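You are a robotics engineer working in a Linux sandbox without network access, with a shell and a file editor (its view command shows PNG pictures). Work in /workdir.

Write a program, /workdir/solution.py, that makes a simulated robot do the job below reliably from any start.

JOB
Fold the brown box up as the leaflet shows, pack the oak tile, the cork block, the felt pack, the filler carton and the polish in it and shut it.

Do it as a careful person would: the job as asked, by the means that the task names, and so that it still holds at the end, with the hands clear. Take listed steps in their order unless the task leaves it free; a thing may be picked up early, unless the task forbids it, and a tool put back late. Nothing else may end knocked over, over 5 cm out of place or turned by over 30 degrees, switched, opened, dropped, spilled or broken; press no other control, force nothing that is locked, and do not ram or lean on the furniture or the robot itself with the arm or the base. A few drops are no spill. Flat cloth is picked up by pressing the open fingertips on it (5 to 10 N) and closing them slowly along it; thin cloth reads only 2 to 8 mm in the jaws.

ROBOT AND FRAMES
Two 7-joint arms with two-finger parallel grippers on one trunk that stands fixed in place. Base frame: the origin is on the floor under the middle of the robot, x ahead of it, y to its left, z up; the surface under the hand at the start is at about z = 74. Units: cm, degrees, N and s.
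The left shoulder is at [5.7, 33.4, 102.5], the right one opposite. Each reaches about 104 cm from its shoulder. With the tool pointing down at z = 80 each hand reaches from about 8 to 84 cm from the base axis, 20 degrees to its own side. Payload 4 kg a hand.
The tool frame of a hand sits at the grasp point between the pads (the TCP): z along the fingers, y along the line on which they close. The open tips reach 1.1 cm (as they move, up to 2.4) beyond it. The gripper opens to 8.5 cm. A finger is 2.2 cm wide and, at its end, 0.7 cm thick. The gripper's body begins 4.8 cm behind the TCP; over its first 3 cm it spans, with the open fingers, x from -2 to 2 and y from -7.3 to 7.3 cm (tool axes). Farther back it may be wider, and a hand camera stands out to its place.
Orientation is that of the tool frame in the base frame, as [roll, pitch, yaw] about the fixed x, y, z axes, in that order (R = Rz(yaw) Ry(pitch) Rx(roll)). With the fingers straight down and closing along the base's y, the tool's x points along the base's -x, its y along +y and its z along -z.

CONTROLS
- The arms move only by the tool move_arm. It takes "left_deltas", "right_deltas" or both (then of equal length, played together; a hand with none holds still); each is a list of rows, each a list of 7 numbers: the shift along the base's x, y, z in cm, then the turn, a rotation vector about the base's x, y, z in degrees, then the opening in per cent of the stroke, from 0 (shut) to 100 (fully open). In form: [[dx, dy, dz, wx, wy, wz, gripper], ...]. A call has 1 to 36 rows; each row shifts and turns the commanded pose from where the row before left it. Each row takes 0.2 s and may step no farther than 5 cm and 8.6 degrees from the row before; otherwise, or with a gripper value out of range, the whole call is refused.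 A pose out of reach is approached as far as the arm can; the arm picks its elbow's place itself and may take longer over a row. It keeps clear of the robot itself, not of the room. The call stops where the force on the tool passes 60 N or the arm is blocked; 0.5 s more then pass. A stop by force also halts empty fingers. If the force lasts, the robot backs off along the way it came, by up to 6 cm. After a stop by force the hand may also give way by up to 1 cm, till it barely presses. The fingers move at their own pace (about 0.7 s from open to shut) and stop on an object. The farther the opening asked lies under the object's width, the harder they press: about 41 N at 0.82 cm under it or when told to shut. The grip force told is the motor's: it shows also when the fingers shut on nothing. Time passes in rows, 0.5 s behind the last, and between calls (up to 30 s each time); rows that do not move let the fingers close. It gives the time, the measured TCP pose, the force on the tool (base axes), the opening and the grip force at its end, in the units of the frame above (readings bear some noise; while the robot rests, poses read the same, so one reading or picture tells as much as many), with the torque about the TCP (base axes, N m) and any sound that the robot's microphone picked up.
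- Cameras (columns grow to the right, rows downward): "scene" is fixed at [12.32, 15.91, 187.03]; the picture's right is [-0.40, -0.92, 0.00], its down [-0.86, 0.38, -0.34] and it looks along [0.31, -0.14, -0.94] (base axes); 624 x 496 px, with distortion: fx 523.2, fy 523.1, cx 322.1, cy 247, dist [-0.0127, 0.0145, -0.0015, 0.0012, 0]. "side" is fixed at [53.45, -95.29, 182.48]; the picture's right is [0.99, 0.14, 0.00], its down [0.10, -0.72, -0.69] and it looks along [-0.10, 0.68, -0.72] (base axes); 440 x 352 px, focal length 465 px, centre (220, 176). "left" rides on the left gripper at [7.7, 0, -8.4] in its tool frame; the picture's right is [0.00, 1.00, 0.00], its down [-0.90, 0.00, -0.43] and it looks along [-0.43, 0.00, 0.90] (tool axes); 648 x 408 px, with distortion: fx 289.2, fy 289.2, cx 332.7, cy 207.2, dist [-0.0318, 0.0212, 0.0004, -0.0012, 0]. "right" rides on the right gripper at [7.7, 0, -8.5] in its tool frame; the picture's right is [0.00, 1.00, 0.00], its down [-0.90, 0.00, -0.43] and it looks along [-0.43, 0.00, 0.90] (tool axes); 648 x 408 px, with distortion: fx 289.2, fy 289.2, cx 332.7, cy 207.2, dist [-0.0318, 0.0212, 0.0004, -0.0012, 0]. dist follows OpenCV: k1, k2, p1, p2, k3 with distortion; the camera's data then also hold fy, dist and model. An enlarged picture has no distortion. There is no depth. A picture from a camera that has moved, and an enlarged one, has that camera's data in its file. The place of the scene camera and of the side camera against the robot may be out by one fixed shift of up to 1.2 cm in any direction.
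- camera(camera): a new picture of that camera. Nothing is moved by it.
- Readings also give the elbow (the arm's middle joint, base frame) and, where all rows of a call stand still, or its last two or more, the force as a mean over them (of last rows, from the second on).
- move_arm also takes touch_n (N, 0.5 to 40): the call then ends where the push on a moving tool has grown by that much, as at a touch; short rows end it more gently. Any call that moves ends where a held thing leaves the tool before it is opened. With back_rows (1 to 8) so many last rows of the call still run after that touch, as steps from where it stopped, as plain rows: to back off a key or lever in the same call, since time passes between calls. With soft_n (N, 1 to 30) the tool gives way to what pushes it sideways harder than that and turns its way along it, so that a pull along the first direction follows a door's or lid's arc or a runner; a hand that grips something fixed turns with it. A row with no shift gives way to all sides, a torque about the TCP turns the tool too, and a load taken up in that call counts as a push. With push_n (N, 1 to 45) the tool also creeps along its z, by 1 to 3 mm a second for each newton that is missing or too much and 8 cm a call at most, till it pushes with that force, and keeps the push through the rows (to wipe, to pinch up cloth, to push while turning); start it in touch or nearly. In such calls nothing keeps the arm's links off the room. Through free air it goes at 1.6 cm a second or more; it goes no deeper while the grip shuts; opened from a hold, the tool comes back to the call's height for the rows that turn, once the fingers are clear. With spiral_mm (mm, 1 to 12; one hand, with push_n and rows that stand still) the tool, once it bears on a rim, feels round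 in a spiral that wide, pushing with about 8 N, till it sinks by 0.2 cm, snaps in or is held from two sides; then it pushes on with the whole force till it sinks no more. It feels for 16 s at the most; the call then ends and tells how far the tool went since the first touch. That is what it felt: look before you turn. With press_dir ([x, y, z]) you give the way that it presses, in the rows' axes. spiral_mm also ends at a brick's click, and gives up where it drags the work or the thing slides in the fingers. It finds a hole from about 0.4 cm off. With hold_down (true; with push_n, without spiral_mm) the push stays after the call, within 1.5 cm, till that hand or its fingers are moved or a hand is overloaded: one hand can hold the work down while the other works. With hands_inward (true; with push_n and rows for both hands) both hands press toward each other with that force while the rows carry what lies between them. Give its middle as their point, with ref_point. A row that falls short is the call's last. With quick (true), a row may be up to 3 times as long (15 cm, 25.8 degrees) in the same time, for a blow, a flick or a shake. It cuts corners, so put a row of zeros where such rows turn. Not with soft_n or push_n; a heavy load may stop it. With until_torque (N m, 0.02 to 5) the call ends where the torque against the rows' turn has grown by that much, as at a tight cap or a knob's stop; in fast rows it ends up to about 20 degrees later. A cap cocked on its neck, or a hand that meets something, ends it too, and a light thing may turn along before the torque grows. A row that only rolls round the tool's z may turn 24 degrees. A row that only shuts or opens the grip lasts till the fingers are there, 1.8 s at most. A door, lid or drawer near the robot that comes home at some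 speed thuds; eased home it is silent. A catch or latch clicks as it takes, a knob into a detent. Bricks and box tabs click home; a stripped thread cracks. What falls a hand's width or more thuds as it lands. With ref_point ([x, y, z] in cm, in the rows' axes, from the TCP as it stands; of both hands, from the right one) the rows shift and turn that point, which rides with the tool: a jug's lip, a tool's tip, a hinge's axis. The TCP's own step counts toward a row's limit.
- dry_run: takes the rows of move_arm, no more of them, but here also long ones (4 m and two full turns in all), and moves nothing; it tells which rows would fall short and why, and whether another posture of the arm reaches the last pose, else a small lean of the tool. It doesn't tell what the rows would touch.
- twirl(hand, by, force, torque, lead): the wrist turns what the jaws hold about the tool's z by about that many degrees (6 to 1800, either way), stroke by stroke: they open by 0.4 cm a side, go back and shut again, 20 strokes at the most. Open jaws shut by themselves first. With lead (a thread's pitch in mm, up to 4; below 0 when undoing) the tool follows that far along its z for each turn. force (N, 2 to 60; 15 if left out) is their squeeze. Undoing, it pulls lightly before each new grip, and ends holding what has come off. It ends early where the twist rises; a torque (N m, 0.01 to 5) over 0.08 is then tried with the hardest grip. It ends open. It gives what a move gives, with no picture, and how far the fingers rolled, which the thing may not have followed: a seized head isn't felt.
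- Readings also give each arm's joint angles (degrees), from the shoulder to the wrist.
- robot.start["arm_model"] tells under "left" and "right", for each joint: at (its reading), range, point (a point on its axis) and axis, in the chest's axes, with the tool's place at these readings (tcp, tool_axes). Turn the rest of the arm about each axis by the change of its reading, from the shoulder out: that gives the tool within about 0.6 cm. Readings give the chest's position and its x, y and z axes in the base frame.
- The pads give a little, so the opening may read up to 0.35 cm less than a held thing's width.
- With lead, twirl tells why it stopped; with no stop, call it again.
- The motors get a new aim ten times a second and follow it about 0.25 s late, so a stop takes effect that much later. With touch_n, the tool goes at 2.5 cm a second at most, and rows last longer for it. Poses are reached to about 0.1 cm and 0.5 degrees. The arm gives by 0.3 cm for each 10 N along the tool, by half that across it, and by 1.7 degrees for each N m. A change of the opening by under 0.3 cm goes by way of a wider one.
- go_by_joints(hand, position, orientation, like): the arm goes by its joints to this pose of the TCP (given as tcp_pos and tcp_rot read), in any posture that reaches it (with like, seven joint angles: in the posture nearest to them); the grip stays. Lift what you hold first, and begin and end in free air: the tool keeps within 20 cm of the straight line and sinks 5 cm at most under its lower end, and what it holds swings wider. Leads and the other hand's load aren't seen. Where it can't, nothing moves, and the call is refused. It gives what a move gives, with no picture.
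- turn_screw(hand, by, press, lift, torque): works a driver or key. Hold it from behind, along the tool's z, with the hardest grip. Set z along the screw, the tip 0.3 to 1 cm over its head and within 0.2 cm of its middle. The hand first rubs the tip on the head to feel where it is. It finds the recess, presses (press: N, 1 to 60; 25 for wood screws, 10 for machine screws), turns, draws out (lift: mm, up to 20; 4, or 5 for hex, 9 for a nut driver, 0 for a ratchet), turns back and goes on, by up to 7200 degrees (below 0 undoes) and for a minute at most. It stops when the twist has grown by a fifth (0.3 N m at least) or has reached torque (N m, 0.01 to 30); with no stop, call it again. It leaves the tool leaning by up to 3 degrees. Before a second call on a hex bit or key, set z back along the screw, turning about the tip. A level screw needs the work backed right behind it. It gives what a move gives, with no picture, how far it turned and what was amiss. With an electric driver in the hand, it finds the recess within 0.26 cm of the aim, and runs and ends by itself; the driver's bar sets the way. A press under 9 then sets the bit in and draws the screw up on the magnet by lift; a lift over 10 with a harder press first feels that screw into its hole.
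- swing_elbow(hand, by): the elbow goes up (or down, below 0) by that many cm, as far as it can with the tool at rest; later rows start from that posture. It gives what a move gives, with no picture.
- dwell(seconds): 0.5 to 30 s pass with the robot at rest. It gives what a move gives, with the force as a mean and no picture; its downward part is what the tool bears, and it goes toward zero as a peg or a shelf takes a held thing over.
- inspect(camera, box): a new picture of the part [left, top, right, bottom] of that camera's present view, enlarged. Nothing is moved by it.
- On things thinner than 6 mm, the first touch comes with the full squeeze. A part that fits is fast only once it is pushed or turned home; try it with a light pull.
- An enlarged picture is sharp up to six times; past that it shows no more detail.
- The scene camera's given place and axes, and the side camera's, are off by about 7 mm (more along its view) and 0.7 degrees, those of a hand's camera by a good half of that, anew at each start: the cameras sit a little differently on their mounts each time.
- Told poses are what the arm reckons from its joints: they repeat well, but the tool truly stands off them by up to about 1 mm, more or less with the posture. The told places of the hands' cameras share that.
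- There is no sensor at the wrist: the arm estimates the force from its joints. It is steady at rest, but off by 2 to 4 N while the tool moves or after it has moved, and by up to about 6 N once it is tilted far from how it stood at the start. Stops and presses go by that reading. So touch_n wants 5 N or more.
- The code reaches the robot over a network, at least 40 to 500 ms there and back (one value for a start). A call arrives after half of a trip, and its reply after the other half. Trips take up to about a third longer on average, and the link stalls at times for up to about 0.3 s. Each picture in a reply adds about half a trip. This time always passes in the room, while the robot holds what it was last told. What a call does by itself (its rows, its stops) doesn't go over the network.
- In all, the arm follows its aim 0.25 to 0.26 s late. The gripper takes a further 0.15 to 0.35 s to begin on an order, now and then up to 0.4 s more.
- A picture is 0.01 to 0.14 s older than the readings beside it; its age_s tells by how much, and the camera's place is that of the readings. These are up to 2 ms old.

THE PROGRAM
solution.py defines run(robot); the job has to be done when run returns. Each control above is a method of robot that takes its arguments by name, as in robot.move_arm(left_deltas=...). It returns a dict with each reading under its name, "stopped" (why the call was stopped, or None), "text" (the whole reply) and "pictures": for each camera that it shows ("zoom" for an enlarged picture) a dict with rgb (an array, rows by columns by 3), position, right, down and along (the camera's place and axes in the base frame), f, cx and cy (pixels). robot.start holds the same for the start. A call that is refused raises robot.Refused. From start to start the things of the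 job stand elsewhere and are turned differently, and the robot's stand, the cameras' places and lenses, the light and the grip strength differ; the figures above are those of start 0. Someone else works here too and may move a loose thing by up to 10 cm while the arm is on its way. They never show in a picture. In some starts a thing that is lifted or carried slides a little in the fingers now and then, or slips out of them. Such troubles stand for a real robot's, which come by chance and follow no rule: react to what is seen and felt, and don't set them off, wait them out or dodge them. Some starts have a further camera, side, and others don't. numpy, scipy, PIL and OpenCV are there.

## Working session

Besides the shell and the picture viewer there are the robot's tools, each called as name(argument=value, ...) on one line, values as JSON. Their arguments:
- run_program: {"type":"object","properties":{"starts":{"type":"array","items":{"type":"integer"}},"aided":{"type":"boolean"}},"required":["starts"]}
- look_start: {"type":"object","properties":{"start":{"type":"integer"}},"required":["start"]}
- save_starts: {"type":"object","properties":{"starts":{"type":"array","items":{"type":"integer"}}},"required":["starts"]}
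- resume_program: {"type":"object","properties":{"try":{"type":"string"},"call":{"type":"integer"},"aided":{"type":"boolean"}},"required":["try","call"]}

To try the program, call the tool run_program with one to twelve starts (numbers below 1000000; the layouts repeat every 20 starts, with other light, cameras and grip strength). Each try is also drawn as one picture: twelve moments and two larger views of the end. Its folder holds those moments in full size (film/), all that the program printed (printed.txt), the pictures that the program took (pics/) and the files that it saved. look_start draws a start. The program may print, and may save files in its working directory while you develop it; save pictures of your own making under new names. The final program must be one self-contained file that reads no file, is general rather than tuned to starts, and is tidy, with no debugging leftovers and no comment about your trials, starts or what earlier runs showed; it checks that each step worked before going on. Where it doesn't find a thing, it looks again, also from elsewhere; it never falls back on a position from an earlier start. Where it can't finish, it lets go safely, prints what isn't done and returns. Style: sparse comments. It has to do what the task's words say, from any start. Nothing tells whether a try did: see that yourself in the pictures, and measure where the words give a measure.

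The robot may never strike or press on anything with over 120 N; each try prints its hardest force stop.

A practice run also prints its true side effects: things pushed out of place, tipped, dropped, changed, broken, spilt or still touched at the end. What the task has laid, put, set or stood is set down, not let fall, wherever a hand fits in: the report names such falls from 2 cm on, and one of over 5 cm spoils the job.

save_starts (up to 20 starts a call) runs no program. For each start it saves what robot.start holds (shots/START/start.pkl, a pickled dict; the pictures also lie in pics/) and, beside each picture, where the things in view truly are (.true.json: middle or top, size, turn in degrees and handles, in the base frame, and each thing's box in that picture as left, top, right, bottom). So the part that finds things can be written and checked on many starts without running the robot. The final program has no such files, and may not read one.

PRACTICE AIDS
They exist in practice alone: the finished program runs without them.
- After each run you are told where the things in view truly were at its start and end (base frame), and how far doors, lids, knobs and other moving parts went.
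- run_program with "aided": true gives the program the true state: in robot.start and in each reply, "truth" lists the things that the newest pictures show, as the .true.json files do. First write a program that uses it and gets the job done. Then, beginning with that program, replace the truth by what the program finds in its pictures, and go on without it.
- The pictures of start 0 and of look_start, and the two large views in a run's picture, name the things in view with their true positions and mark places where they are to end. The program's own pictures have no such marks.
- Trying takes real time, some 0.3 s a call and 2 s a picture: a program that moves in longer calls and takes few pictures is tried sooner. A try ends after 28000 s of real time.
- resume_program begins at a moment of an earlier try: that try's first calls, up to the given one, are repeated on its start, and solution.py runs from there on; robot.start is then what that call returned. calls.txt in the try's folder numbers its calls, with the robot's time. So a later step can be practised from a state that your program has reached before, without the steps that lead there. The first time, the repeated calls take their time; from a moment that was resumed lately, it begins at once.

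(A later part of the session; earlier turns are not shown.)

```bash
cd /workdir && sed -n '/DROP cork/,$p' runs/052_start14/log.txt | grep "plan\|look\|MOVED\|TROUB\|DROP\|picked\|box\[" | sed 's/ + r .*//; s/ r:\[.*F\[[^ ]*\]//' | cut -c1-130 | head -30
```

```text
DROP cork block from [9.5,22,16.7] -> [9.3,22.5,7.9] yaw 92 tilt 13
TROUBLE #302 dropped
 look #308 err[-0.1,0,0.2] no-fel
 plan l c1 [0,22,18]A(-90;-0,-0) sw32
 #309 t622 _ l:[0,22.1,18] F[2,-0,-0] box[0.1,-0,-0.2,0] 
 look #313 err[-0.1,0,0.3] no-fel
 plan l c55 [12.1,23.5,6.7]A(-76;-4,17) sw32
 plan l c2 [12.1,23.5,8.1]A(-90;12,-0) sw32
 MOVED #318 err[-0.1,-0,0.2] flap=30/33 cor[-0.9,-0.2,3.3] no-fel
 plan l c61 [6.7,22.6,6.8]A(-84;1,-9) sw32
 look #324 err[-0.1,0,0.2] flap=30/33 no-fel
 #326 t657 _ l:[7.6,22.6,0.8] F[2,-1,0] w4.12/1 box[0.1,-0.1,0.8,0] bw=2 
 #327 t663 _ l:[7.6,22.6,0.8] F[2,-0,1] w2.20/23 box[-0.5,-0.3,1.8,0] Fw=90 
 picked ([7.5,22.5,0.8] A(-89;0,-9) 4.1) true [7.5,22.8,2.5] tilt 90
 #328 t665 _ l:[7.6,22.6,9] F[0,-1,-1] w2.20/22 box[0.3,-0.1,0.8,24] Fw=66 lid=-3 
 #329 t668 _ l:[-0,-3.3,7.8] F[1,-0,-1] w2.20/22 box[-8.1,-25.9,-0.2,20] bw=4 Fw=70 
 MOVED #333 err[-0.5,-0.3,-0.5] flap=28/33 Fw=93/70 fel[2.5,2.4,14.6] oak[2.2,27.5,0] no-fel no-fil no-oak
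 #334 t676 _ l:[6.5,17.3,7.7] F[1,-1,-0] w2.20/22 box[-1.3,-5.4,0.5,20] 
TROUBLE #334 a place is out of reach
 #335 t680 _ l:[6.5,17.3,0.7] F[2,-1,1] w2.20/22 box[-1.9,-5.3,0.5,10] bw=10 Fw=90 lid=-0 
 MOVED #343 err[0.2,-0.1,0.6] bw=3/10 flap=27/33 fel[4.5,4,14.6] oak[3.2,33.3,-1] no-fel no-fil no-oak
 plan l c3 [0,30,18]A(-90;-0,-0) sw32
 #344 t693 _ l:[8.7,22.2,9] F[-0,-1,-0] w3.40/0 box[-0.1,0.2,-0.6,10] 
 look #349 err[0.2,-0.3,0.7] bw=4/10 flap=19/33 Nw=97/94 fel[4.5,4,14.6] oak[3.2,33.3,-1] no-fel no-fil no-oak
 plan r c64 [7.8,23.3,6.8]A(92;0,-9) sw32 + l c7 [-6,38,18]A(-90;-0,-0) sw32 gap7.0
 plan r c4 [7.8,23.3,8.4]A(90;-0,-12) sw32 + l c7 [-12,30,18]A(-90;-0,-0) sw32 gap7.6
 #350 t714 _ l:[-12,30.1,18.1] F[-1,-1,-0] box[-0.1,0.4,-0.7,10] 
 look #354 err[0.2,-0.1,0.5] bw=0/10 flap=25/33 fel[4.5,4,14.6] oak[3.2,33.3,-1] cor[-1.4,1,-4] no-fel no-fil no-oak
 #355 t721 _ box[-0.1,0.2,-0.5,10] 
 #357 t725 _ box[0.2,-0.9,-1.5,11] 
```

```bash
cd /workdir && ls && wc -l geo.py vis.py rig.py plan.py job.py && cat geo.py && cat rig.py
```

```text
dev.py
extra.py
fake.py
fall.sh
fitk.py
fks.py
geo.py
job.py
last.py
lifts.py
looks.pkl
looks.py
mk.py
mont.py
my
pics
plan.py
rep.py
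rig.py
runs
saved.pkl
shots
solution.py
start0
util.py
vis.py
  184 geo.py
  210 vis.py
  229 rig.py
  250 plan.py
  454 job.py
 1327 total
from collections import namedtuple
from contextlib import suppress
from functools import cached_property, partial
from itertools import product

import cv2
import numpy as np
from scipy.optimize import least_squares
from scipy.spatial import cKDTree
from scipy.spatial.transform import Rotation as Rot

HANDS = ('left', 'right')
OTHER = {'left': 'right', 'right': 'left'}
OUTWARD = {'left': 1.0, 'right': -1.0}
TABLE = 74.0

# The box's frame lies on the table under the middle of its floor: U leads away from the robot, V toward the lid.
U, V, UP = np.eye(3)
SIDES = {-1: 'near', 1: 'far'}
CARD = 0.3
SIDE_U, WING_U = 10.15, 9.7
EAR_V, WALL_V, LID_V, FLAP_V, INNER_EDGE = 10.32, 10.66, 15.55, 35.85, 20.9
WALL, LID, WING, FLAP = 4.9, 20.3, 4.1, 3.95


class Trouble(Exception):
    pass


class Slip(Trouble):
    pass


def turn(vec):
    return Rot.from_rotvec(np.asarray(vec, float), degrees=True).as_matrix()


def rotvec(R):
    return Rot.from_matrix(R).as_rotvec(degrees=True)


def unit(v):
    return np.asarray(v, float) / (np.linalg.norm(v, axis=-1, keepdims=True) + 1e-12)


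def dot(a, b):
    return (a * b).sum(-1)


def excess(value, limit):
    return np.maximum(0, value - limit)


def at_height(point, z):
    return np.append(point[:2], z)


def rotvec_between(a, b):
    axis = np.cross(a, b)
    size = np.linalg.norm(axis)
    return axis * np.degrees(np.arctan2(size, a @ b)) / max(size, 1e-12)


def cos(deg):
    return np.cos(np.radians(deg))


def sin(deg):
    return np.sin(np.radians(deg))


def heading(deg):
    return np.array([cos(deg), sin(deg), 0.0])


def bearing(v):
    return np.degrees(np.arctan2(v[1], v[0]))


def wrap(deg, period=360):
    return (deg + period / 2) % period - period / 2


def grid(*axes):
    return np.stack(np.meshgrid(*axes, indexing='ij'), -1).reshape(-1, len(axes)).astype(float)


def placed(points, pose):
    """Points of a thing in the base frame, at a pose (x, y, yaw) on the table or at an array of poses."""
    x, y, yaw = np.moveaxis(np.asarray(pose, float), -1, 0)[..., None]
    u, v, z = np.asarray(points, float).T
    c, s = cos(yaw), sin(yaw)
    return np.stack([x + c * u - s * v, y + s * u + c * v, TABLE + z + 0 * x], -1)


def differ(pose, other, shift=1.0, angle=3.0):
    return bool(np.any(np.abs(pose - other) > [shift, shift, angle]))


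def mirrored(*half):
    return list(half) + [(-u, v) for u, v in half[::-1]]


# Each panel: its parent, the way outward from its crease, the crease's place along that way, and its flat outline.
PANELS = {
    'floor': (None, V, 0.0, mirrored((SIDE_U, -WALL_V), (SIDE_U, WALL_V))),
    'front wall': ('floor', -V, WALL_V, mirrored((10.3, -WALL_V), (10.3, -15.54))),
    'wall top': ('front wall', -V, 15.54, mirrored((10.3, -15.54), (10.3, -16.24))),
    'inner wall': ('wall top', -V, 16.24, mirrored((9.9, -16.24), (9.57, -INNER_EDGE), (7.3, -INNER_EDGE), (7.1, -21.2),
                                                   (4.2, -21.2), (4.0, -INNER_EDGE))),
    'back wall': ('floor', V, WALL_V, mirrored((SIDE_U, WALL_V), (SIDE_U, LID_V))),
    'lid': ('back wall', V, LID_V, mirrored((WING_U, LID_V), (WING_U, FLAP_V))),
    'flap': ('lid', V, FLAP_V, mirrored((9.2, FLAP_V), (8.05, FLAP_V + FLAP))),
    **{f'{name} {part}': (parent, out, crease, [(side * u, v) for u, v in outline])
       for side, name in SIDES.items() for part, parent, out, crease, outline in (
           ('side', 'floor', side * U, SIDE_U, [(SIDE_U, -EAR_V), (15.07, -EAR_V), (15.07, EAR_V), (SIDE_U, EAR_V)]),
           ('front ear', name + ' side', -V, EAR_V, [(10.55, -EAR_V), (14.9, -EAR_V), (14.9, -14.25), (13.9, -16.3), (10.55, -16.3)]),
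           ('back ear', name + ' side', V, EAR_V, [(10.55, EAR_V), (14.9, EAR_V), (14.9, 13.9), (13.9, 15.9), (10.55, 15.9)]),
           ('wing', 'lid', side * U, WING_U, [(WING_U, 16.2), (10.7, 16.3), (12.0, 17.5), (13.0, 19.0), (13.8, 20.6),
                                              (13.8, 33.45), (WING_U, 35.1)]))},
}
LOCKED = {'front wall': 90, 'wall top': 95, 'inner wall': 85,
          **{f'{name} {part}': 90 for name in SIDES.values() for part in ('side', 'front ear')}}


def rim(outline, spacing=0.8):
    """Points along an outline, and the way outward at each."""
    corners = np.array([(u, v, 0.0) for u, v in outline])
    ahead = np.roll(corners, -1, 0)
    sense = np.sign(np.cross(corners, ahead)[:, 2].sum())
    points, normals = [], []
    for a, b in zip(corners, ahead):
        count = round(np.linalg.norm(b - a) / spacing)
        points += [a + (b - a) * (k + 0.5) / count for k in range(count)]
        normals += [sense * np.cross(unit(b - a), UP)] * count
    return np.array(points), np.array(normals)


def field(outline, spacing=2.5):
    """Points along an outline and spread over what it encloses."""
    low, high = np.min(outline, 0), np.max(outline, 0)
    inner = grid(*[np.arange(a + 1.5, b - 1, spacing) for a, b in zip(low, high)], [0])
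    return np.vstack([rim(outline, 1.2)[0], inner])


RIMS = {name: rim(panel[3]) for name, panel in PANELS.items()}
FIELDS = {name: field(panel[3]) for name, panel in PANELS.items()}
SLABS = {name: np.array([(u, v, z) for u, v in [*panel[3], *RIMS[name][0][:, :2]] for z in (-CARD / 2, CARD / 2)])
         for name, panel in PANELS.items()}


def frames(bends):
    """The turn and the shift that take each panel's middle plane from the flat blank to its folded place."""
    found = {None: (np.eye(3), CARD / 2 * UP)}
    for name, (parent, out, crease, _) in PANELS.items():
        R, t = found[parent]
        bent = R @ turn(bends[name] * np.cross(out, UP))
        found[name] = bent, t + crease * (R - bent) @ out
    del found[None]
    return found


def folded(parts, bends):
    return [parts[name] @ R.T + t for name, (R, t) in frames(bends).items()]


# The things to pack, in their order: length, width and height, and a place in the box (u, v, heading of the length).
SIZES = {'oak tile': (7.5, 4.4, 1.8), 'cork block': (6.3, 4.1, 1.9), 'felt pack': (5.4, 5.4, 1.8),
         'filler carton': (8.0, 3.0, 1.7), 'polish': (5.3, 5.3, 1.9)}
SLOTS = {'oak tile': (-4.4, 4.1, 0), 'cork block': (0.0, -3.4, 90), 'felt pack': (-5.55, -3.2, 0),
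         'filler carton': (4.2, 4.5, 0), 'polish': (5.55, -3.2, 0)}
ROUND = 'polish'
LEAFLET = grid(np.linspace(0, 1, 14) ** 1.5, np.linspace(-1, 1, 44)) @ [[15.7, 0, 25.5], [0, 21.5, 0]]


def top_rim(name, size, outset=0.0):
    """Points round a thing's top face, that far outside its edge."""
    if name == ROUND:
        ring = np.array([heading(a) for a in range(0, 360, 15)])
    else:
        ring = np.array([turn(a * UP) @ [1, s, 0] for a in (0, 90, 180, 270) for s in np.linspace(-0.85, 0.85, 6)])
    return ring * (np.array(size) / 2 + outset) + size[2] * UP




TIP, TIP_TO_WRIST, STROKE = 2.4, 33.4, 8.5
UPPER_ARM, FOREARM, REACH = 42.1, 31.4, 71.0
JOINT_STIFFNESS, TOOL_STIFFNESS, MOST_GIVE = 1e5, 30.0, 3.3
EASY_JOINTS = np.array([[-150, 12, -150, 0, -150, 22, -152], [150, 115, 150, 137, 150, 108, 152]])
SWIVELS = {32: 0, 52: 4, 12: 4, -12: 10}
CRUISE = 9.0
PAD = grid([-1.1, 1.1], [-0.72, 0.72], [0])
# Spheres round the shut hand: place from the finger tips in tool axes, radius, and the share of the opening that moves it.
HAND_SHAPE = np.array([[x, side * y, z, r, side / 2] for side in (-1, 1) for x, y, z, r in (
    (0.55, 0.35, -0.5, 0.6), (-0.55, 0.35, -0.5, 0.6), (0.45, 0.7, -1.6, 0.8), (-0.45, 0.7, -1.6, 0.8),
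    (0, 0.8, -3.3, 1.4), (0, 1.5, -5.6, 2))] + [
    [0, 4, -9, 2.5, 0], [0, -4, -9, 2.5, 0], [0, 0, -11, 4, 0], [7.7, 0, -11.5, 2.6, 0], [0, 0, -16, 4.4, 0],
    [5.5, 2.8, -18.5, 2.8, 0], [5.5, -2.8, -18.5, 2.8, 0], [0, 0, -22, 4.6, 0], [0, 0, -28, 4.8, 0], [0, 0, -33.4, 5.8, 0]])

Goal = namedtuple('Goal', 'tip attitude opening swivel')


def attitude(cam, lean=(0.0, 0.0)):
    """Fingers down, the camera toward the heading cam, the wrist leaning by the level vector lean (degrees)."""
    x = heading(cam)
    return turn([-lean[1], lean[0], 0]) @ np.column_stack([x, [x[1], -x[0], 0], -UP])


def leading_point(A, way):
    """The lowest point of the pads' edge that leads when they go that way."""
    corners = PAD @ A.T
    a, b = corners[np.argsort(corners @ way)[2:]]
    share = np.clip(0.5 + (a[2] - b[2]) / 0.3, 0, 1)
    return a + share * (b - a)


def sole(A):
    return (PAD @ A.T)[:, 2].min()


def shortening(opening):
    """How far the finger tips draw back from their shut place at that opening."""
    return 5.69 - np.sqrt(5.715 ** 2 - (opening / 2 - 0.55) ** 2)


def gap(a, b):
    """The least room between two sets of spheres."""
    apart = np.linalg.norm(a[..., :, None, :3] - b[..., None, :, :3], axis=-1)
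    return (apart - a[..., :, None, 3] - b[..., None, :, 3]).min()


class Arm:
    """An arm's geometry. Its swivel is the elbow's angle round the line from shoulder to wrist: 0 is up, outward is positive."""

    def __init__(self, hand, start):
        self.shoulder = np.array(start['arm_model'][hand]['point'][0]) * [1, 1, 0] + start['chest position']
        self.mirror = np.array([1, OUTWARD[hand], 1])

    def elbow_axes(self, wrist):
        line = unit(wrist - self.shoulder)
        out = unit(np.cross(UP, line))
        return line, np.cross(line, out), self.mirror[1] * out

    def swivel(self, elbow, wrist):
        return bearing([axis @ (elbow - self.shoulder) for axis in self.elbow_axes(wrist)[1:]])

    def compliance(self, elbow, wrist, tip):
        """How far the finger tips give, in cm per newton."""
        upper = unit(elbow - self.shoulder)
        axes = [UP, unit(np.cross(UP, upper)), upper, unit(np.cross(upper, wrist - elbow))]
        J = np.cross(axes, [tip - self.shoulder] * 3 + [tip - elbow])
        return J.T @ J / JOINT_STIFFNESS + np.eye(3) / TOOL_STIFFNESS

    def posture(self, tip, R, opening, swivel):
        """The joint angles, their strain (0 is easy) and the spheres round the arm, at a pose or at an array of poses."""
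        opening, swivel = np.asarray(opening, float)[..., None], np.asarray(swivel, float)[..., None]
        wrist = tip - TIP_TO_WRIST * R[..., 2]
        stretch = np.linalg.norm(wrist - self.shoulder, axis=-1)
        line, up, out = self.elbow_axes(wrist)
        along = np.minimum((stretch ** 2 + UPPER_ARM ** 2 - FOREARM ** 2) / (2 * stretch), UPPER_ARM - 0.01)[..., None]
        elbow = self.shoulder + along * line + np.sqrt(UPPER_ARM ** 2 - along ** 2) * (cos(swivel) * up + sin(swivel) * out)
        joints, (x, y, z) = [], np.eye(3)
        for link in unit([elbow - self.shoulder, wrist - elbow, R[..., 2]]) * self.mirror:
            joints += [np.arctan2(dot(link, y), dot(link, x)), np.arccos(dot(link, z))]
            y, z = unit(np.cross(z, link)), link
            x = np.cross(y, z)
        back = -R[..., 0] * self.mirror
        joints = np.degrees(np.stack([-joints[0], *joints[1:], np.arctan2(dot(back, y), dot(back, x))], -1))
        strain = 30 * excess(stretch, REACH) + excess(stretch, REACH - 5) + 4 * np.abs(joints - np.clip(joints, *EASY_JOINTS)).sum(-1)
        moves = HAND_SHAPE[:, 4]
        local = HAND_SHAPE[:, :3] + (opening * moves)[..., None] * V - (shortening(opening) * (moves != 0))[..., None] * UP
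        links = np.stack([elbow + s * (end - elbow) for end in (wrist, self.shoulder) for s in (0.0, 0.25, 0.5, 0.75)], -2)
        centres = np.concatenate([tip[..., None, :] + local @ np.swapaxes(R, -1, -2), links], -2)
        radii = np.broadcast_to(np.append(HAND_SHAPE[:, 3], [5.8] * 8), centres.shape[:-1])
        return joints, strain, np.concatenate([centres, radii[..., None]], -1)


class Rig:
    """Both hands, moved by the point of their shut finger tips in the frame of the box."""

    def __init__(self, robot):
        self.robot = robot
        self.last = robot.start
        self.arm = {hand: Arm(hand, robot.start) for hand in HANDS}
        self.aim = {hand: self.measured(hand) for hand in HANDS}
        self.opening = dict.fromkeys(HANDS, STROKE)
        self.pose = np.array([52.0, -5.0, 0.0])
        self.clicks = 0

    @property
    def axes(self):
        return turn(self.pose[2] * UP)

    def to_base(self, p):
        return at_height(self.pose, TABLE) + np.asarray(p, float) @ self.axes.T

    def to_box(self, p):
        return (p - at_height(self.pose, TABLE)) @ self.axes

    def reading(self, hand, name):
        return np.array(self.last[f'{hand}_{name}'], float)

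    def measured(self, hand):
        return self.reading(hand, 'tcp_pos'), Rot.from_euler('xyz', self.reading(hand, 'tcp_rot'), degrees=True).as_matrix()

    def limb(self, hand):
        """The elbow, the wrist and the finger tips in the base frame."""
        p, R = self.measured(hand)
        return self.reading(hand, 'elbow'), p + (TIP - TIP_TO_WRIST) * R[:, 2], p + TIP * R[:, 2]

    def tip(self, hand):
        return self.to_box(self.limb(hand)[2])

    def aimed(self, hand):
        p, R = self.aim[hand]
        return self.to_box(p + TIP * R[:, 2])

    def att(self, hand):
        return self.axes.T @ self.aim[hand][1]

    def swivel(self, hand):
        return self.arm[hand].swivel(*self.limb(hand)[:2])

    def force(self, hand):
        return self.reading(hand, 'wrist_force') @ self.axes

    def give(self, hand):
        return self.axes.T @ self.arm[hand].compliance(*self.limb(hand)) @ self.axes

    def grips(self, hand):
        return self.reading(hand, 'gripper_force') > 6 and self.reading(hand, 'width') > 0.12

    def posture(self, hand, tip, A, opening, swivel):
        return self.arm[hand].posture(self.to_base(tip), self.axes @ A, opening, swivel)

    def call(self, control, **arguments):
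        try:
            reply = getattr(self.robot, control)(**arguments)
        except self.robot.Refused as refusal:
            raise Trouble(f'{control} was refused: {refusal}') from refusal
        self.clicks += str(reply.get('heard')).count('click')
        if 'left_tcp_pos' in reply:
            self.last = reply
        return reply

    def move(self, ways, step=3.0, rest=0, **options):
        """Runs each hand through its waypoints (tip, attitude, opening), of which the last two may be left out.

        Tells whether a touch has ended the move.
        """
        rows = {hand: [] for hand in ways}
        now = {hand: (*self.aim[hand], self.opening[hand]) for hand in ways}
        for i in range(max(map(len, ways.values())) + rest):
            legs, count = {}, 1
            for hand, way in ways.items():
                point = way[min(i, len(way) - 1)]
                tip, A, opening = ((point if isinstance(point, tuple) else (point,)) + (None, None))[:3]
                p0, R0, opening0 = now[hand]
                R = R0 if A is None else self.axes @ A
                now[hand] = self.to_base(tip) - TIP * R[:, 2], R, opening0 if opening is None else float(np.clip(opening, 0, STROKE))
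                shift, spin = now[hand][0] - p0, rotvec(R @ R0.T)
                count = max(count, int(np.ceil(max(np.linalg.norm(shift) / step, np.linalg.norm(spin) / 8.4))))
                legs[hand] = np.append(shift, spin)
            for hand in ways:
                rows[hand] += [(legs[hand] / count).round(6).tolist() + [100 * now[hand][2] / STROKE]] * count
        for k in range(0, max(map(len, rows.values())), 36):
            part = {hand: rows[hand][k:k + 36] for hand in ways}
            reply = self.call('move_arm', **{hand + '_deltas': part[hand] for hand in ways}, **options)
            self.opening.update({hand: part[hand][-1][6] * STROKE / 100 for hand in ways})
            if reply['stopped'] or any('out of reach' in key for key in reply):
                self.aim.update({hand: self.measured(hand) for hand in (HANDS if reply['stopped'] else ways)})
                if 'left the tool' in str(reply['stopped']):
                    raise Slip('it has slipped from the fingers')
                if reply['stopped'] and 'touch_n' in options:
                    return True
                raise Trouble(reply['stopped'] or 'a place is out of reach')
        self.aim.update({hand: now[hand][:2] for hand in ways})
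        return False

    def persist(self, ways, **options):
        """Moves with card between the fingers, and goes on where the robot takes the card's giving way for a lost grip."""
        ends = {hand: ways.get(hand, [(self.aimed(hand), self.att(hand))])[-1:] for hand in HANDS}
        for ways in (ways, ends, ends):
            with suppress(Slip):
                return self.move(ways, **options)

    def wait_until(self, moment):
        if moment - self.last['time_s'] > 0.5:
            self.call('dwell', seconds=moment - self.last['time_s'])

    def go_by_joints(self, hand, tip, A, swivel):
        R = self.axes @ A
        p = self.to_base(tip) - TIP * R[:, 2]
        self.call('go_by_joints', hand=hand, position=p.tolist(), like=self.posture(hand, tip, A, 0, swivel)[0].tolist(),
                  orientation=Rot.from_matrix(R).as_euler('xyz', degrees=True).tolist())
        self.aim[hand] = p, R

    def set_elbow(self, hand, swivel):
        """Swings the elbow round in stages, so that the tool hardly leaves its place."""
        now = self.swivel(hand)
        if abs(swivel - now) > 12:
            for stage in np.linspace(now, swivel, int(abs(swivel - now) / 32) + 2)[1:]:
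                self.go_by_joints(hand, self.aimed(hand), self.att(hand), stage)

    def unwind(self, hand):
        """Takes the arm to a high posture with all its joints far from their limits."""
        self.go_by_joints(hand, self.to_box(self.arm[hand].shoulder + [40, 0, 2]), self.axes.T @ attitude(-90 * OUTWARD[hand]), 0)

    def rise(self, hands=HANDS, height=CRUISE):
        ways = {hand: [self.tip(hand), at_height(self.tip(hand), height)] for hand in hands if self.aimed(hand)[2] < height - 0.5}
        if ways:
            self.move(ways, step=4.0)
```

```bash
cd /workdir && cat plan.py
```

```text
Thing = namedtuple('Thing', 'pose size level')
Option = namedtuple('Option', 'cost poses detail', defaults=[None])
Route = namedtuple('Route', 'cost way swivels spheres touchy')
Choice = namedtuple('Choice', 'cost hand poses detail swivel spheres room')


class Bench(Rig):
    """Keeps track of what is on the table, and finds ways for the arms among it."""

    def __init__(self, robot):
        super().__init__(robot)
        self.offsets = {camera: np.zeros(6) for camera in robot.start['pictures']}
        self.views = [View(camera, picture, self.offsets) for camera, picture in robot.start['pictures'].items()]
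        self.bends = dict.fromkeys(PANELS, 0.0)
        self.fast = set()
        self.things = {}
        self.in_sight, self.astray = set(), set()
        self.leaflet = None
        self.chosen, self.failed = (), []

    def take_views(self):
        self.views = [View(camera, self.call('camera', camera=camera)['pictures'][camera], self.offsets) for camera in self.offsets]

    def find_box(self, span=(12.5, 12.5, 37.5)):
        """Tells whether the box is in the pictures."""
        guess = locate_box(self.views, self.pose, self.bends, span)
        guesses = [self.pose] + [guess] * differ(guess, self.pose, 1.2)
        pose, bends, count = max((fit_box(self.views, guess, self.bends, self.fast) for guess in guesses), key=lambda fit: fit[2])
        if count > 50:
            self.pose, self.bends = pose, bends
        return count > 50

    def shown(self, view):
        """The pixels off the leaflet and off the upright panels, parts of which look like cork."""
        panels = [placed(SLABS[name] @ R.T + t, self.pose) for name, (R, t) in frames(self.bends).items() if abs(R[2, 2]) < 0.7]
        return 1 - view.cover([placed(LEAFLET[LEAFLET[:, 2] > 2], self.leaflet)] + panels)

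    def find_thing(self, name, span=13):
        """Finds a thing anew. One that has gone astray may stand on its side, or lie on the lid or on another thing."""
        pose, size, _ = self.things.get(name, (self.pose, SIZES[name], 0))
        lies, best = [(size, 0.0)], 0.55
        if name in self.astray:
            length, width, height = size = SIZES[name]
            lies = [(size, 0.0), (size, 2.1)] + [((length, height, width), 0.0)] * (name != ROUND)
        self.in_sight.discard(name)
        for view, (size, level) in product(self.views, lies):
            shown = self.shown(view)
            found, score = locate_thing(view, name, size, pose, span, level, shown)
            u, v, _ = self.to_box(found)
            on_card = abs(u) < SIDE_U and -WALL_V < v < FLAP_V
            if on_card and not level:
                level = CARD
                found, score = locate_thing(view, name, size, found, 0, level, shown)
            score = score * view.trust(found) * (on_card or not level) - 0.03 * (level + size[2] - SIZES[name][2])
            if score > best:
                found[2] = pose[2] + wrap(found[2] - pose[2], 90 if size[0] == size[1] else 180)
                best, self.things[name] = score, Thing(found, size, level)
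                self.in_sight.add(name)

    def look(self, expected=()):
        """Finds the box and the things anew, with the bends of the panels that were worked on. Tells whether anything has moved."""
        pose, things = self.pose, dict(self.things)
        self.take_views()
        for _ in range(2 if expected else 1):
            self.bends.update(expected)
            for name in expected:
                self.bends[name] = locate_bend(self.views, self.pose, self.bends, name)
            if not self.find_box() and not self.find_box((35, 35, 60)):
                raise Trouble('the box is not to be seen')
        for name in things:
            self.find_thing(name)
        return differ(self.pose, pose) or any(differ(new.pose, old.pose, 1.7, np.inf) or new[1:] != old[1:]
                                              for new, old in zip(self.things.values(), things.values()))

    def survey(self):
        """Looks at the blank with the hands turned two ways, which also tells how the cameras sit on their mounts."""
        before = None
        for cam in (90, 0, 90, 0, None):
            if self.find_box((22.5, 35, 45)):
                self.leaflet = locate_leaflet(self.views, self.pose)
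                place = fit_box([view for view in self.views if view.camera == 'scene'], self.pose, self.bends)[0]
                if before and not differ(place, before[0], 0.6, 1):
                    self.pose = fit_box(before[1] + self.views, self.pose, self.bends, calibrate=True)[0]
                    break
                before = place, self.views
            if cam is None:
                raise Trouble('the box blank is not to be found')
            self.go_to_lookouts(cam)
            self.take_views()
        self.leaflet = locate_leaflet(before[1] + self.views, self.pose)
        for views in (before[1], self.views):
            self.views = views
            for name in SIZES:
                self.find_thing(name, 70)

    def seek(self, name):
        self.astray.add(name)
        for cam, spread in ((90, 0), (90, 22), (0, 12), (-90, 8)):
            self.go_to_lookouts(cam, spread)
            self.look({'back wall': 30})
            self.find_thing(name, 70)
            if name in self.in_sight:
                return
        raise Trouble('it is not to be seen')

    def obstacles(self, box=True, but=None):
        """Points in the base frame on the leaflet, the things and, if asked, the box's raised panels."""
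        parts = [np.zeros((1, 3))]
        if self.leaflet is not None:
            parts.append(placed(LEAFLET - 0.5 * U, self.leaflet))
        for name, (pose, size, level) in self.things.items():
            if name != but:
                top = np.vstack([top_rim(name, size, inset) for inset in (0, -1, -2)])
                parts.append(placed(np.vstack([top, top - UP]) + level * UP, pose))
        if box:
            ground = ('back wall', 'lid') if but in self.astray else ()
            points = np.vstack([part for name, part in zip(PANELS, folded(FIELDS, self.bends)) if name not in ground])
            parts.append(placed(points[points[:, 2] > 1], self.pose))
        return np.vstack(parts)

    def rank(self, hand, options, obstacles):
        """Weighs each option with each place of the elbow, and sorts them."""
        tips, attitudes, openings = (np.array([[pose[k] for pose in option.poses] for option in options]) for k in range(3))
        tree, choices = cKDTree(obstacles), []
        for swivel, dislike in SWIVELS.items():
            joints, strain, spheres = self.posture(hand, tips, attitudes, openings, swivel)
            room = (tree.query(spheres[..., :3], distance_upper_bound=8)[0] - spheres[..., 3]).min(-1)
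            roll = np.abs(joints[:, 0, 6] - self.reading(hand, 'joint angles')[6])
            wound = np.ptp(joints, axis=1).max(-1) > 300
            costs = (strain + 40 * excess(0.8, room)).max(1) + dislike + 0.03 * roll + 100 * wound
            for tip, A, _ in (choice.poses[0] for choice in self.failed if choice.hand == hand):
                costs += 6 * (np.abs(tips[:, 0] - tip).max(1) < 1) + 6 * (np.abs(attitudes[:, 0] - A).max((1, 2)) < 0.1)
            choices += [Choice(option.cost + cost, hand, option.poses, option.detail, swivel, shape.reshape(-1, 4), least)
                        for option, cost, shape, least in zip(options, costs, spheres, room.min(1))]
        return sorted(choices, key=lambda choice: choice.cost)

    def plan(self, works, helps, obstacles=None):
        """Picks one of the hands' options in works, and one for the other hand from helps(hand, detail), that go together."""
        obstacles = self.obstacles(box=False) if obstacles is None else obstacles
        least, best, helpers = np.inf, None, {}
        for hand, options in works.items():
            for work in self.rank(hand, options, obstacles)[:30]:
                if work.cost > least:
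                    break
                key = hand, str(work.detail)
                if key not in helpers:
                    helpers[key] = self.rank(OTHER[hand], helps(OTHER[hand], work.detail), self.obstacles())
                for helper in helpers[key]:
                    if work.cost + helper.cost > least:
                        break
                    room = gap(work.spheres, helper.spheres)
                    cost = work.cost + helper.cost + 15 * excess(3, room) + excess(7, room)
                    if cost < least:
                        least, best = cost, (work, helper)
        return best

    @staticmethod
    def lookouts(hand, cam=90, spread=0):
        """Places over the hand's own end of the box."""
        out = OUTWARD[hand]
        return [Option(0.3 * (abs(u) + v), [(np.array([u, 6 + out * (16 + spread + v), 18.0]), attitude(-out * cam), 0)])
                for u in (6, 0, -6, -12) for v in (0, 8, 16)]

    def route(self, hand, goal, roll, count, bulge, obstacles):
        """A way to a goal that bulges aside and goes over the obstacles. It is touchy if a straying elbow would straighten the wrist."""
        share = np.linspace(0, 1, count)[:, None]
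        p, A = self.aimed(hand), self.att(hand)
        tips = p + share * (goal.tip - p) + np.sqrt(sin(180 * share).clip(0)) * bulge
        attitudes = turn(share * rotvec_between(A[:, 2], goal.attitude[:, 2])) @ A @ turn(share * roll * UP)
        swivels = np.linspace(self.swivel(hand), goal.swivel, count)
        spheres = self.posture(hand, tips, attitudes, max(goal.opening, self.opening[hand]), swivels)[2][:, :len(HAND_SHAPE) - 3, None]
        near = np.linalg.norm(spheres[..., :2] - obstacles[:, :2], axis=-1) < spheres[..., 3] + 4
        need = tips[:, 2] + (near * (obstacles[:, 2] + 2 + spheres[..., 3] - spheres[..., 2])).max((1, 2))
        raised = np.where(need > tips[:, 2], need, 0)
        tips[:, 2] = np.max([need, np.append(raised[1:], 0), np.append(0, raised[:-1])], 0)
        _, strain, spheres = self.posture(hand, tips, attitudes, goal.opening, swivels)
        cost = strain.max() + 0.3 * np.linalg.norm(bulge) + 0.3 * tips[:, 2].max()
        touchy = min(self.posture(hand, tips, attitudes, 0, swivels + stray)[0][:, 5].min() for stray in (-30, -15, 15, 30)) < 18
        return Route(cost, [(tip, A, goal.opening) for tip, A in zip(tips, attitudes)] + [goal.tip], swivels, spheres[1:-1], touchy)

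    def travel(self, goals):
        rolls, count = {}, 4
        for hand, goal in goals.items():
            A = self.att(hand)
            tilt = rotvec_between(A[:, 2], goal.attitude[:, 2])
            roll = bearing(goal.attitude[:, 0] @ turn(tilt) @ A)
            wanted = OUTWARD[hand] * (self.posture(hand, *goal)[0][6] - self.reading(hand, 'joint angles')[6])
            rolls[hand] = roll + 360 * round((wanted - roll) / 360)
            rows = max(np.linalg.norm([*tilt, rolls[hand]]) / 8.2, np.linalg.norm(goal.tip - self.aimed(hand)) / 3.5)
            count = max(count, int(rows) + 2)
        obstacles = self.obstacles()
        routes = [[self.route(hand, goals[hand], rolls[hand], count, np.array([u, OUTWARD[hand] * v, 0]), obstacles)
                   for u, v in ((0, 0), (0, 8), (-8, 0), (8, 0), (-8, 10), (0, 18))] for hand in HANDS]
        left, right = min(((a, b) for a in routes[0] for b in routes[1]),
                          key=lambda pair: pair[0].cost + pair[1].cost + 10 * excess(4, gap(pair[0].spheres, pair[1].spheres)))
        stride = 5 if left.touchy or right.touchy else count + 1
        for end in range(stride, count + 1 + stride, stride):
            self.move({'left': left.way[end - stride:end], 'right': right.way[end - stride:end]}, step=4.8)
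            for hand, route in zip(HANDS, (left, right)):
                self.set_elbow(hand, route.swivels[min(end, count - 1)])
                self.settle(hand)

    def reach(self, goals):
        """Takes both hands to their goals through free air."""
        self.rise()
        for hand in HANDS:
            self.settle(hand)
            joints = self.reading(hand, 'joint angles')
            if joints[5] < 0 or (joints[1] < 0 and abs(joints[0]) > 45):
                self.rise([hand], 24)
                self.unwind(hand)
        self.travel(goals)

    def settle(self, hand):
        """In free air, takes the hand's measured pose for its aim if the two have come apart."""
        (p, R), (q, S) = self.aim[hand], self.measured(hand)
        if np.linalg.norm(p - q) > 0.5 or np.linalg.norm(rotvec(R @ S.T)) > 2:
            self.aim[hand] = q, S

    def go_to(self, choices):
        self.chosen = choices
        self.reach({choice.hand: Goal(*choice.poses[0], choice.swivel) for choice in choices})

    def go_to_lookouts(self, *how):
        self.go_to(self.plan({'left': self.lookouts('left', *how)}, lambda hand, _: self.lookouts(hand, *how)))

    def take_places(self, plan):
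        """Goes to the first poses of what plan() picks and looks; plans anew if something was moved meanwhile."""
        for _ in range(4):
            choices = plan()
            self.go_to(choices)
            if not self.look():
                return choices
        raise Trouble('things keep moving')

    def let_go(self):
        """Sets down or frees whatever the hands hold, and lifts them off the work, the one that holds it down last."""
        for hand in sorted(HANDS, key=lambda hand: -self.tip(hand)[2] - 5 * self.reading(hand, 'width')):
            try:
                if self.grips(hand):
                    width = self.reading(hand, 'width')
                    if width > 1.4:
                        self.move({hand: [at_height(self.tip(hand), -1)]}, step=0.5, touch_n=8)
                    self.move({hand: [(self.tip(hand), None, width + 1.2)]}, rest=4)
                self.move({hand: [self.tip(hand), self.tip(hand) - 3 * self.att(hand)[:, 2]]})
                self.rise([hand])
            except Trouble as trouble:
                print(f'The {hand} hand did not get clear: {trouble}')
```

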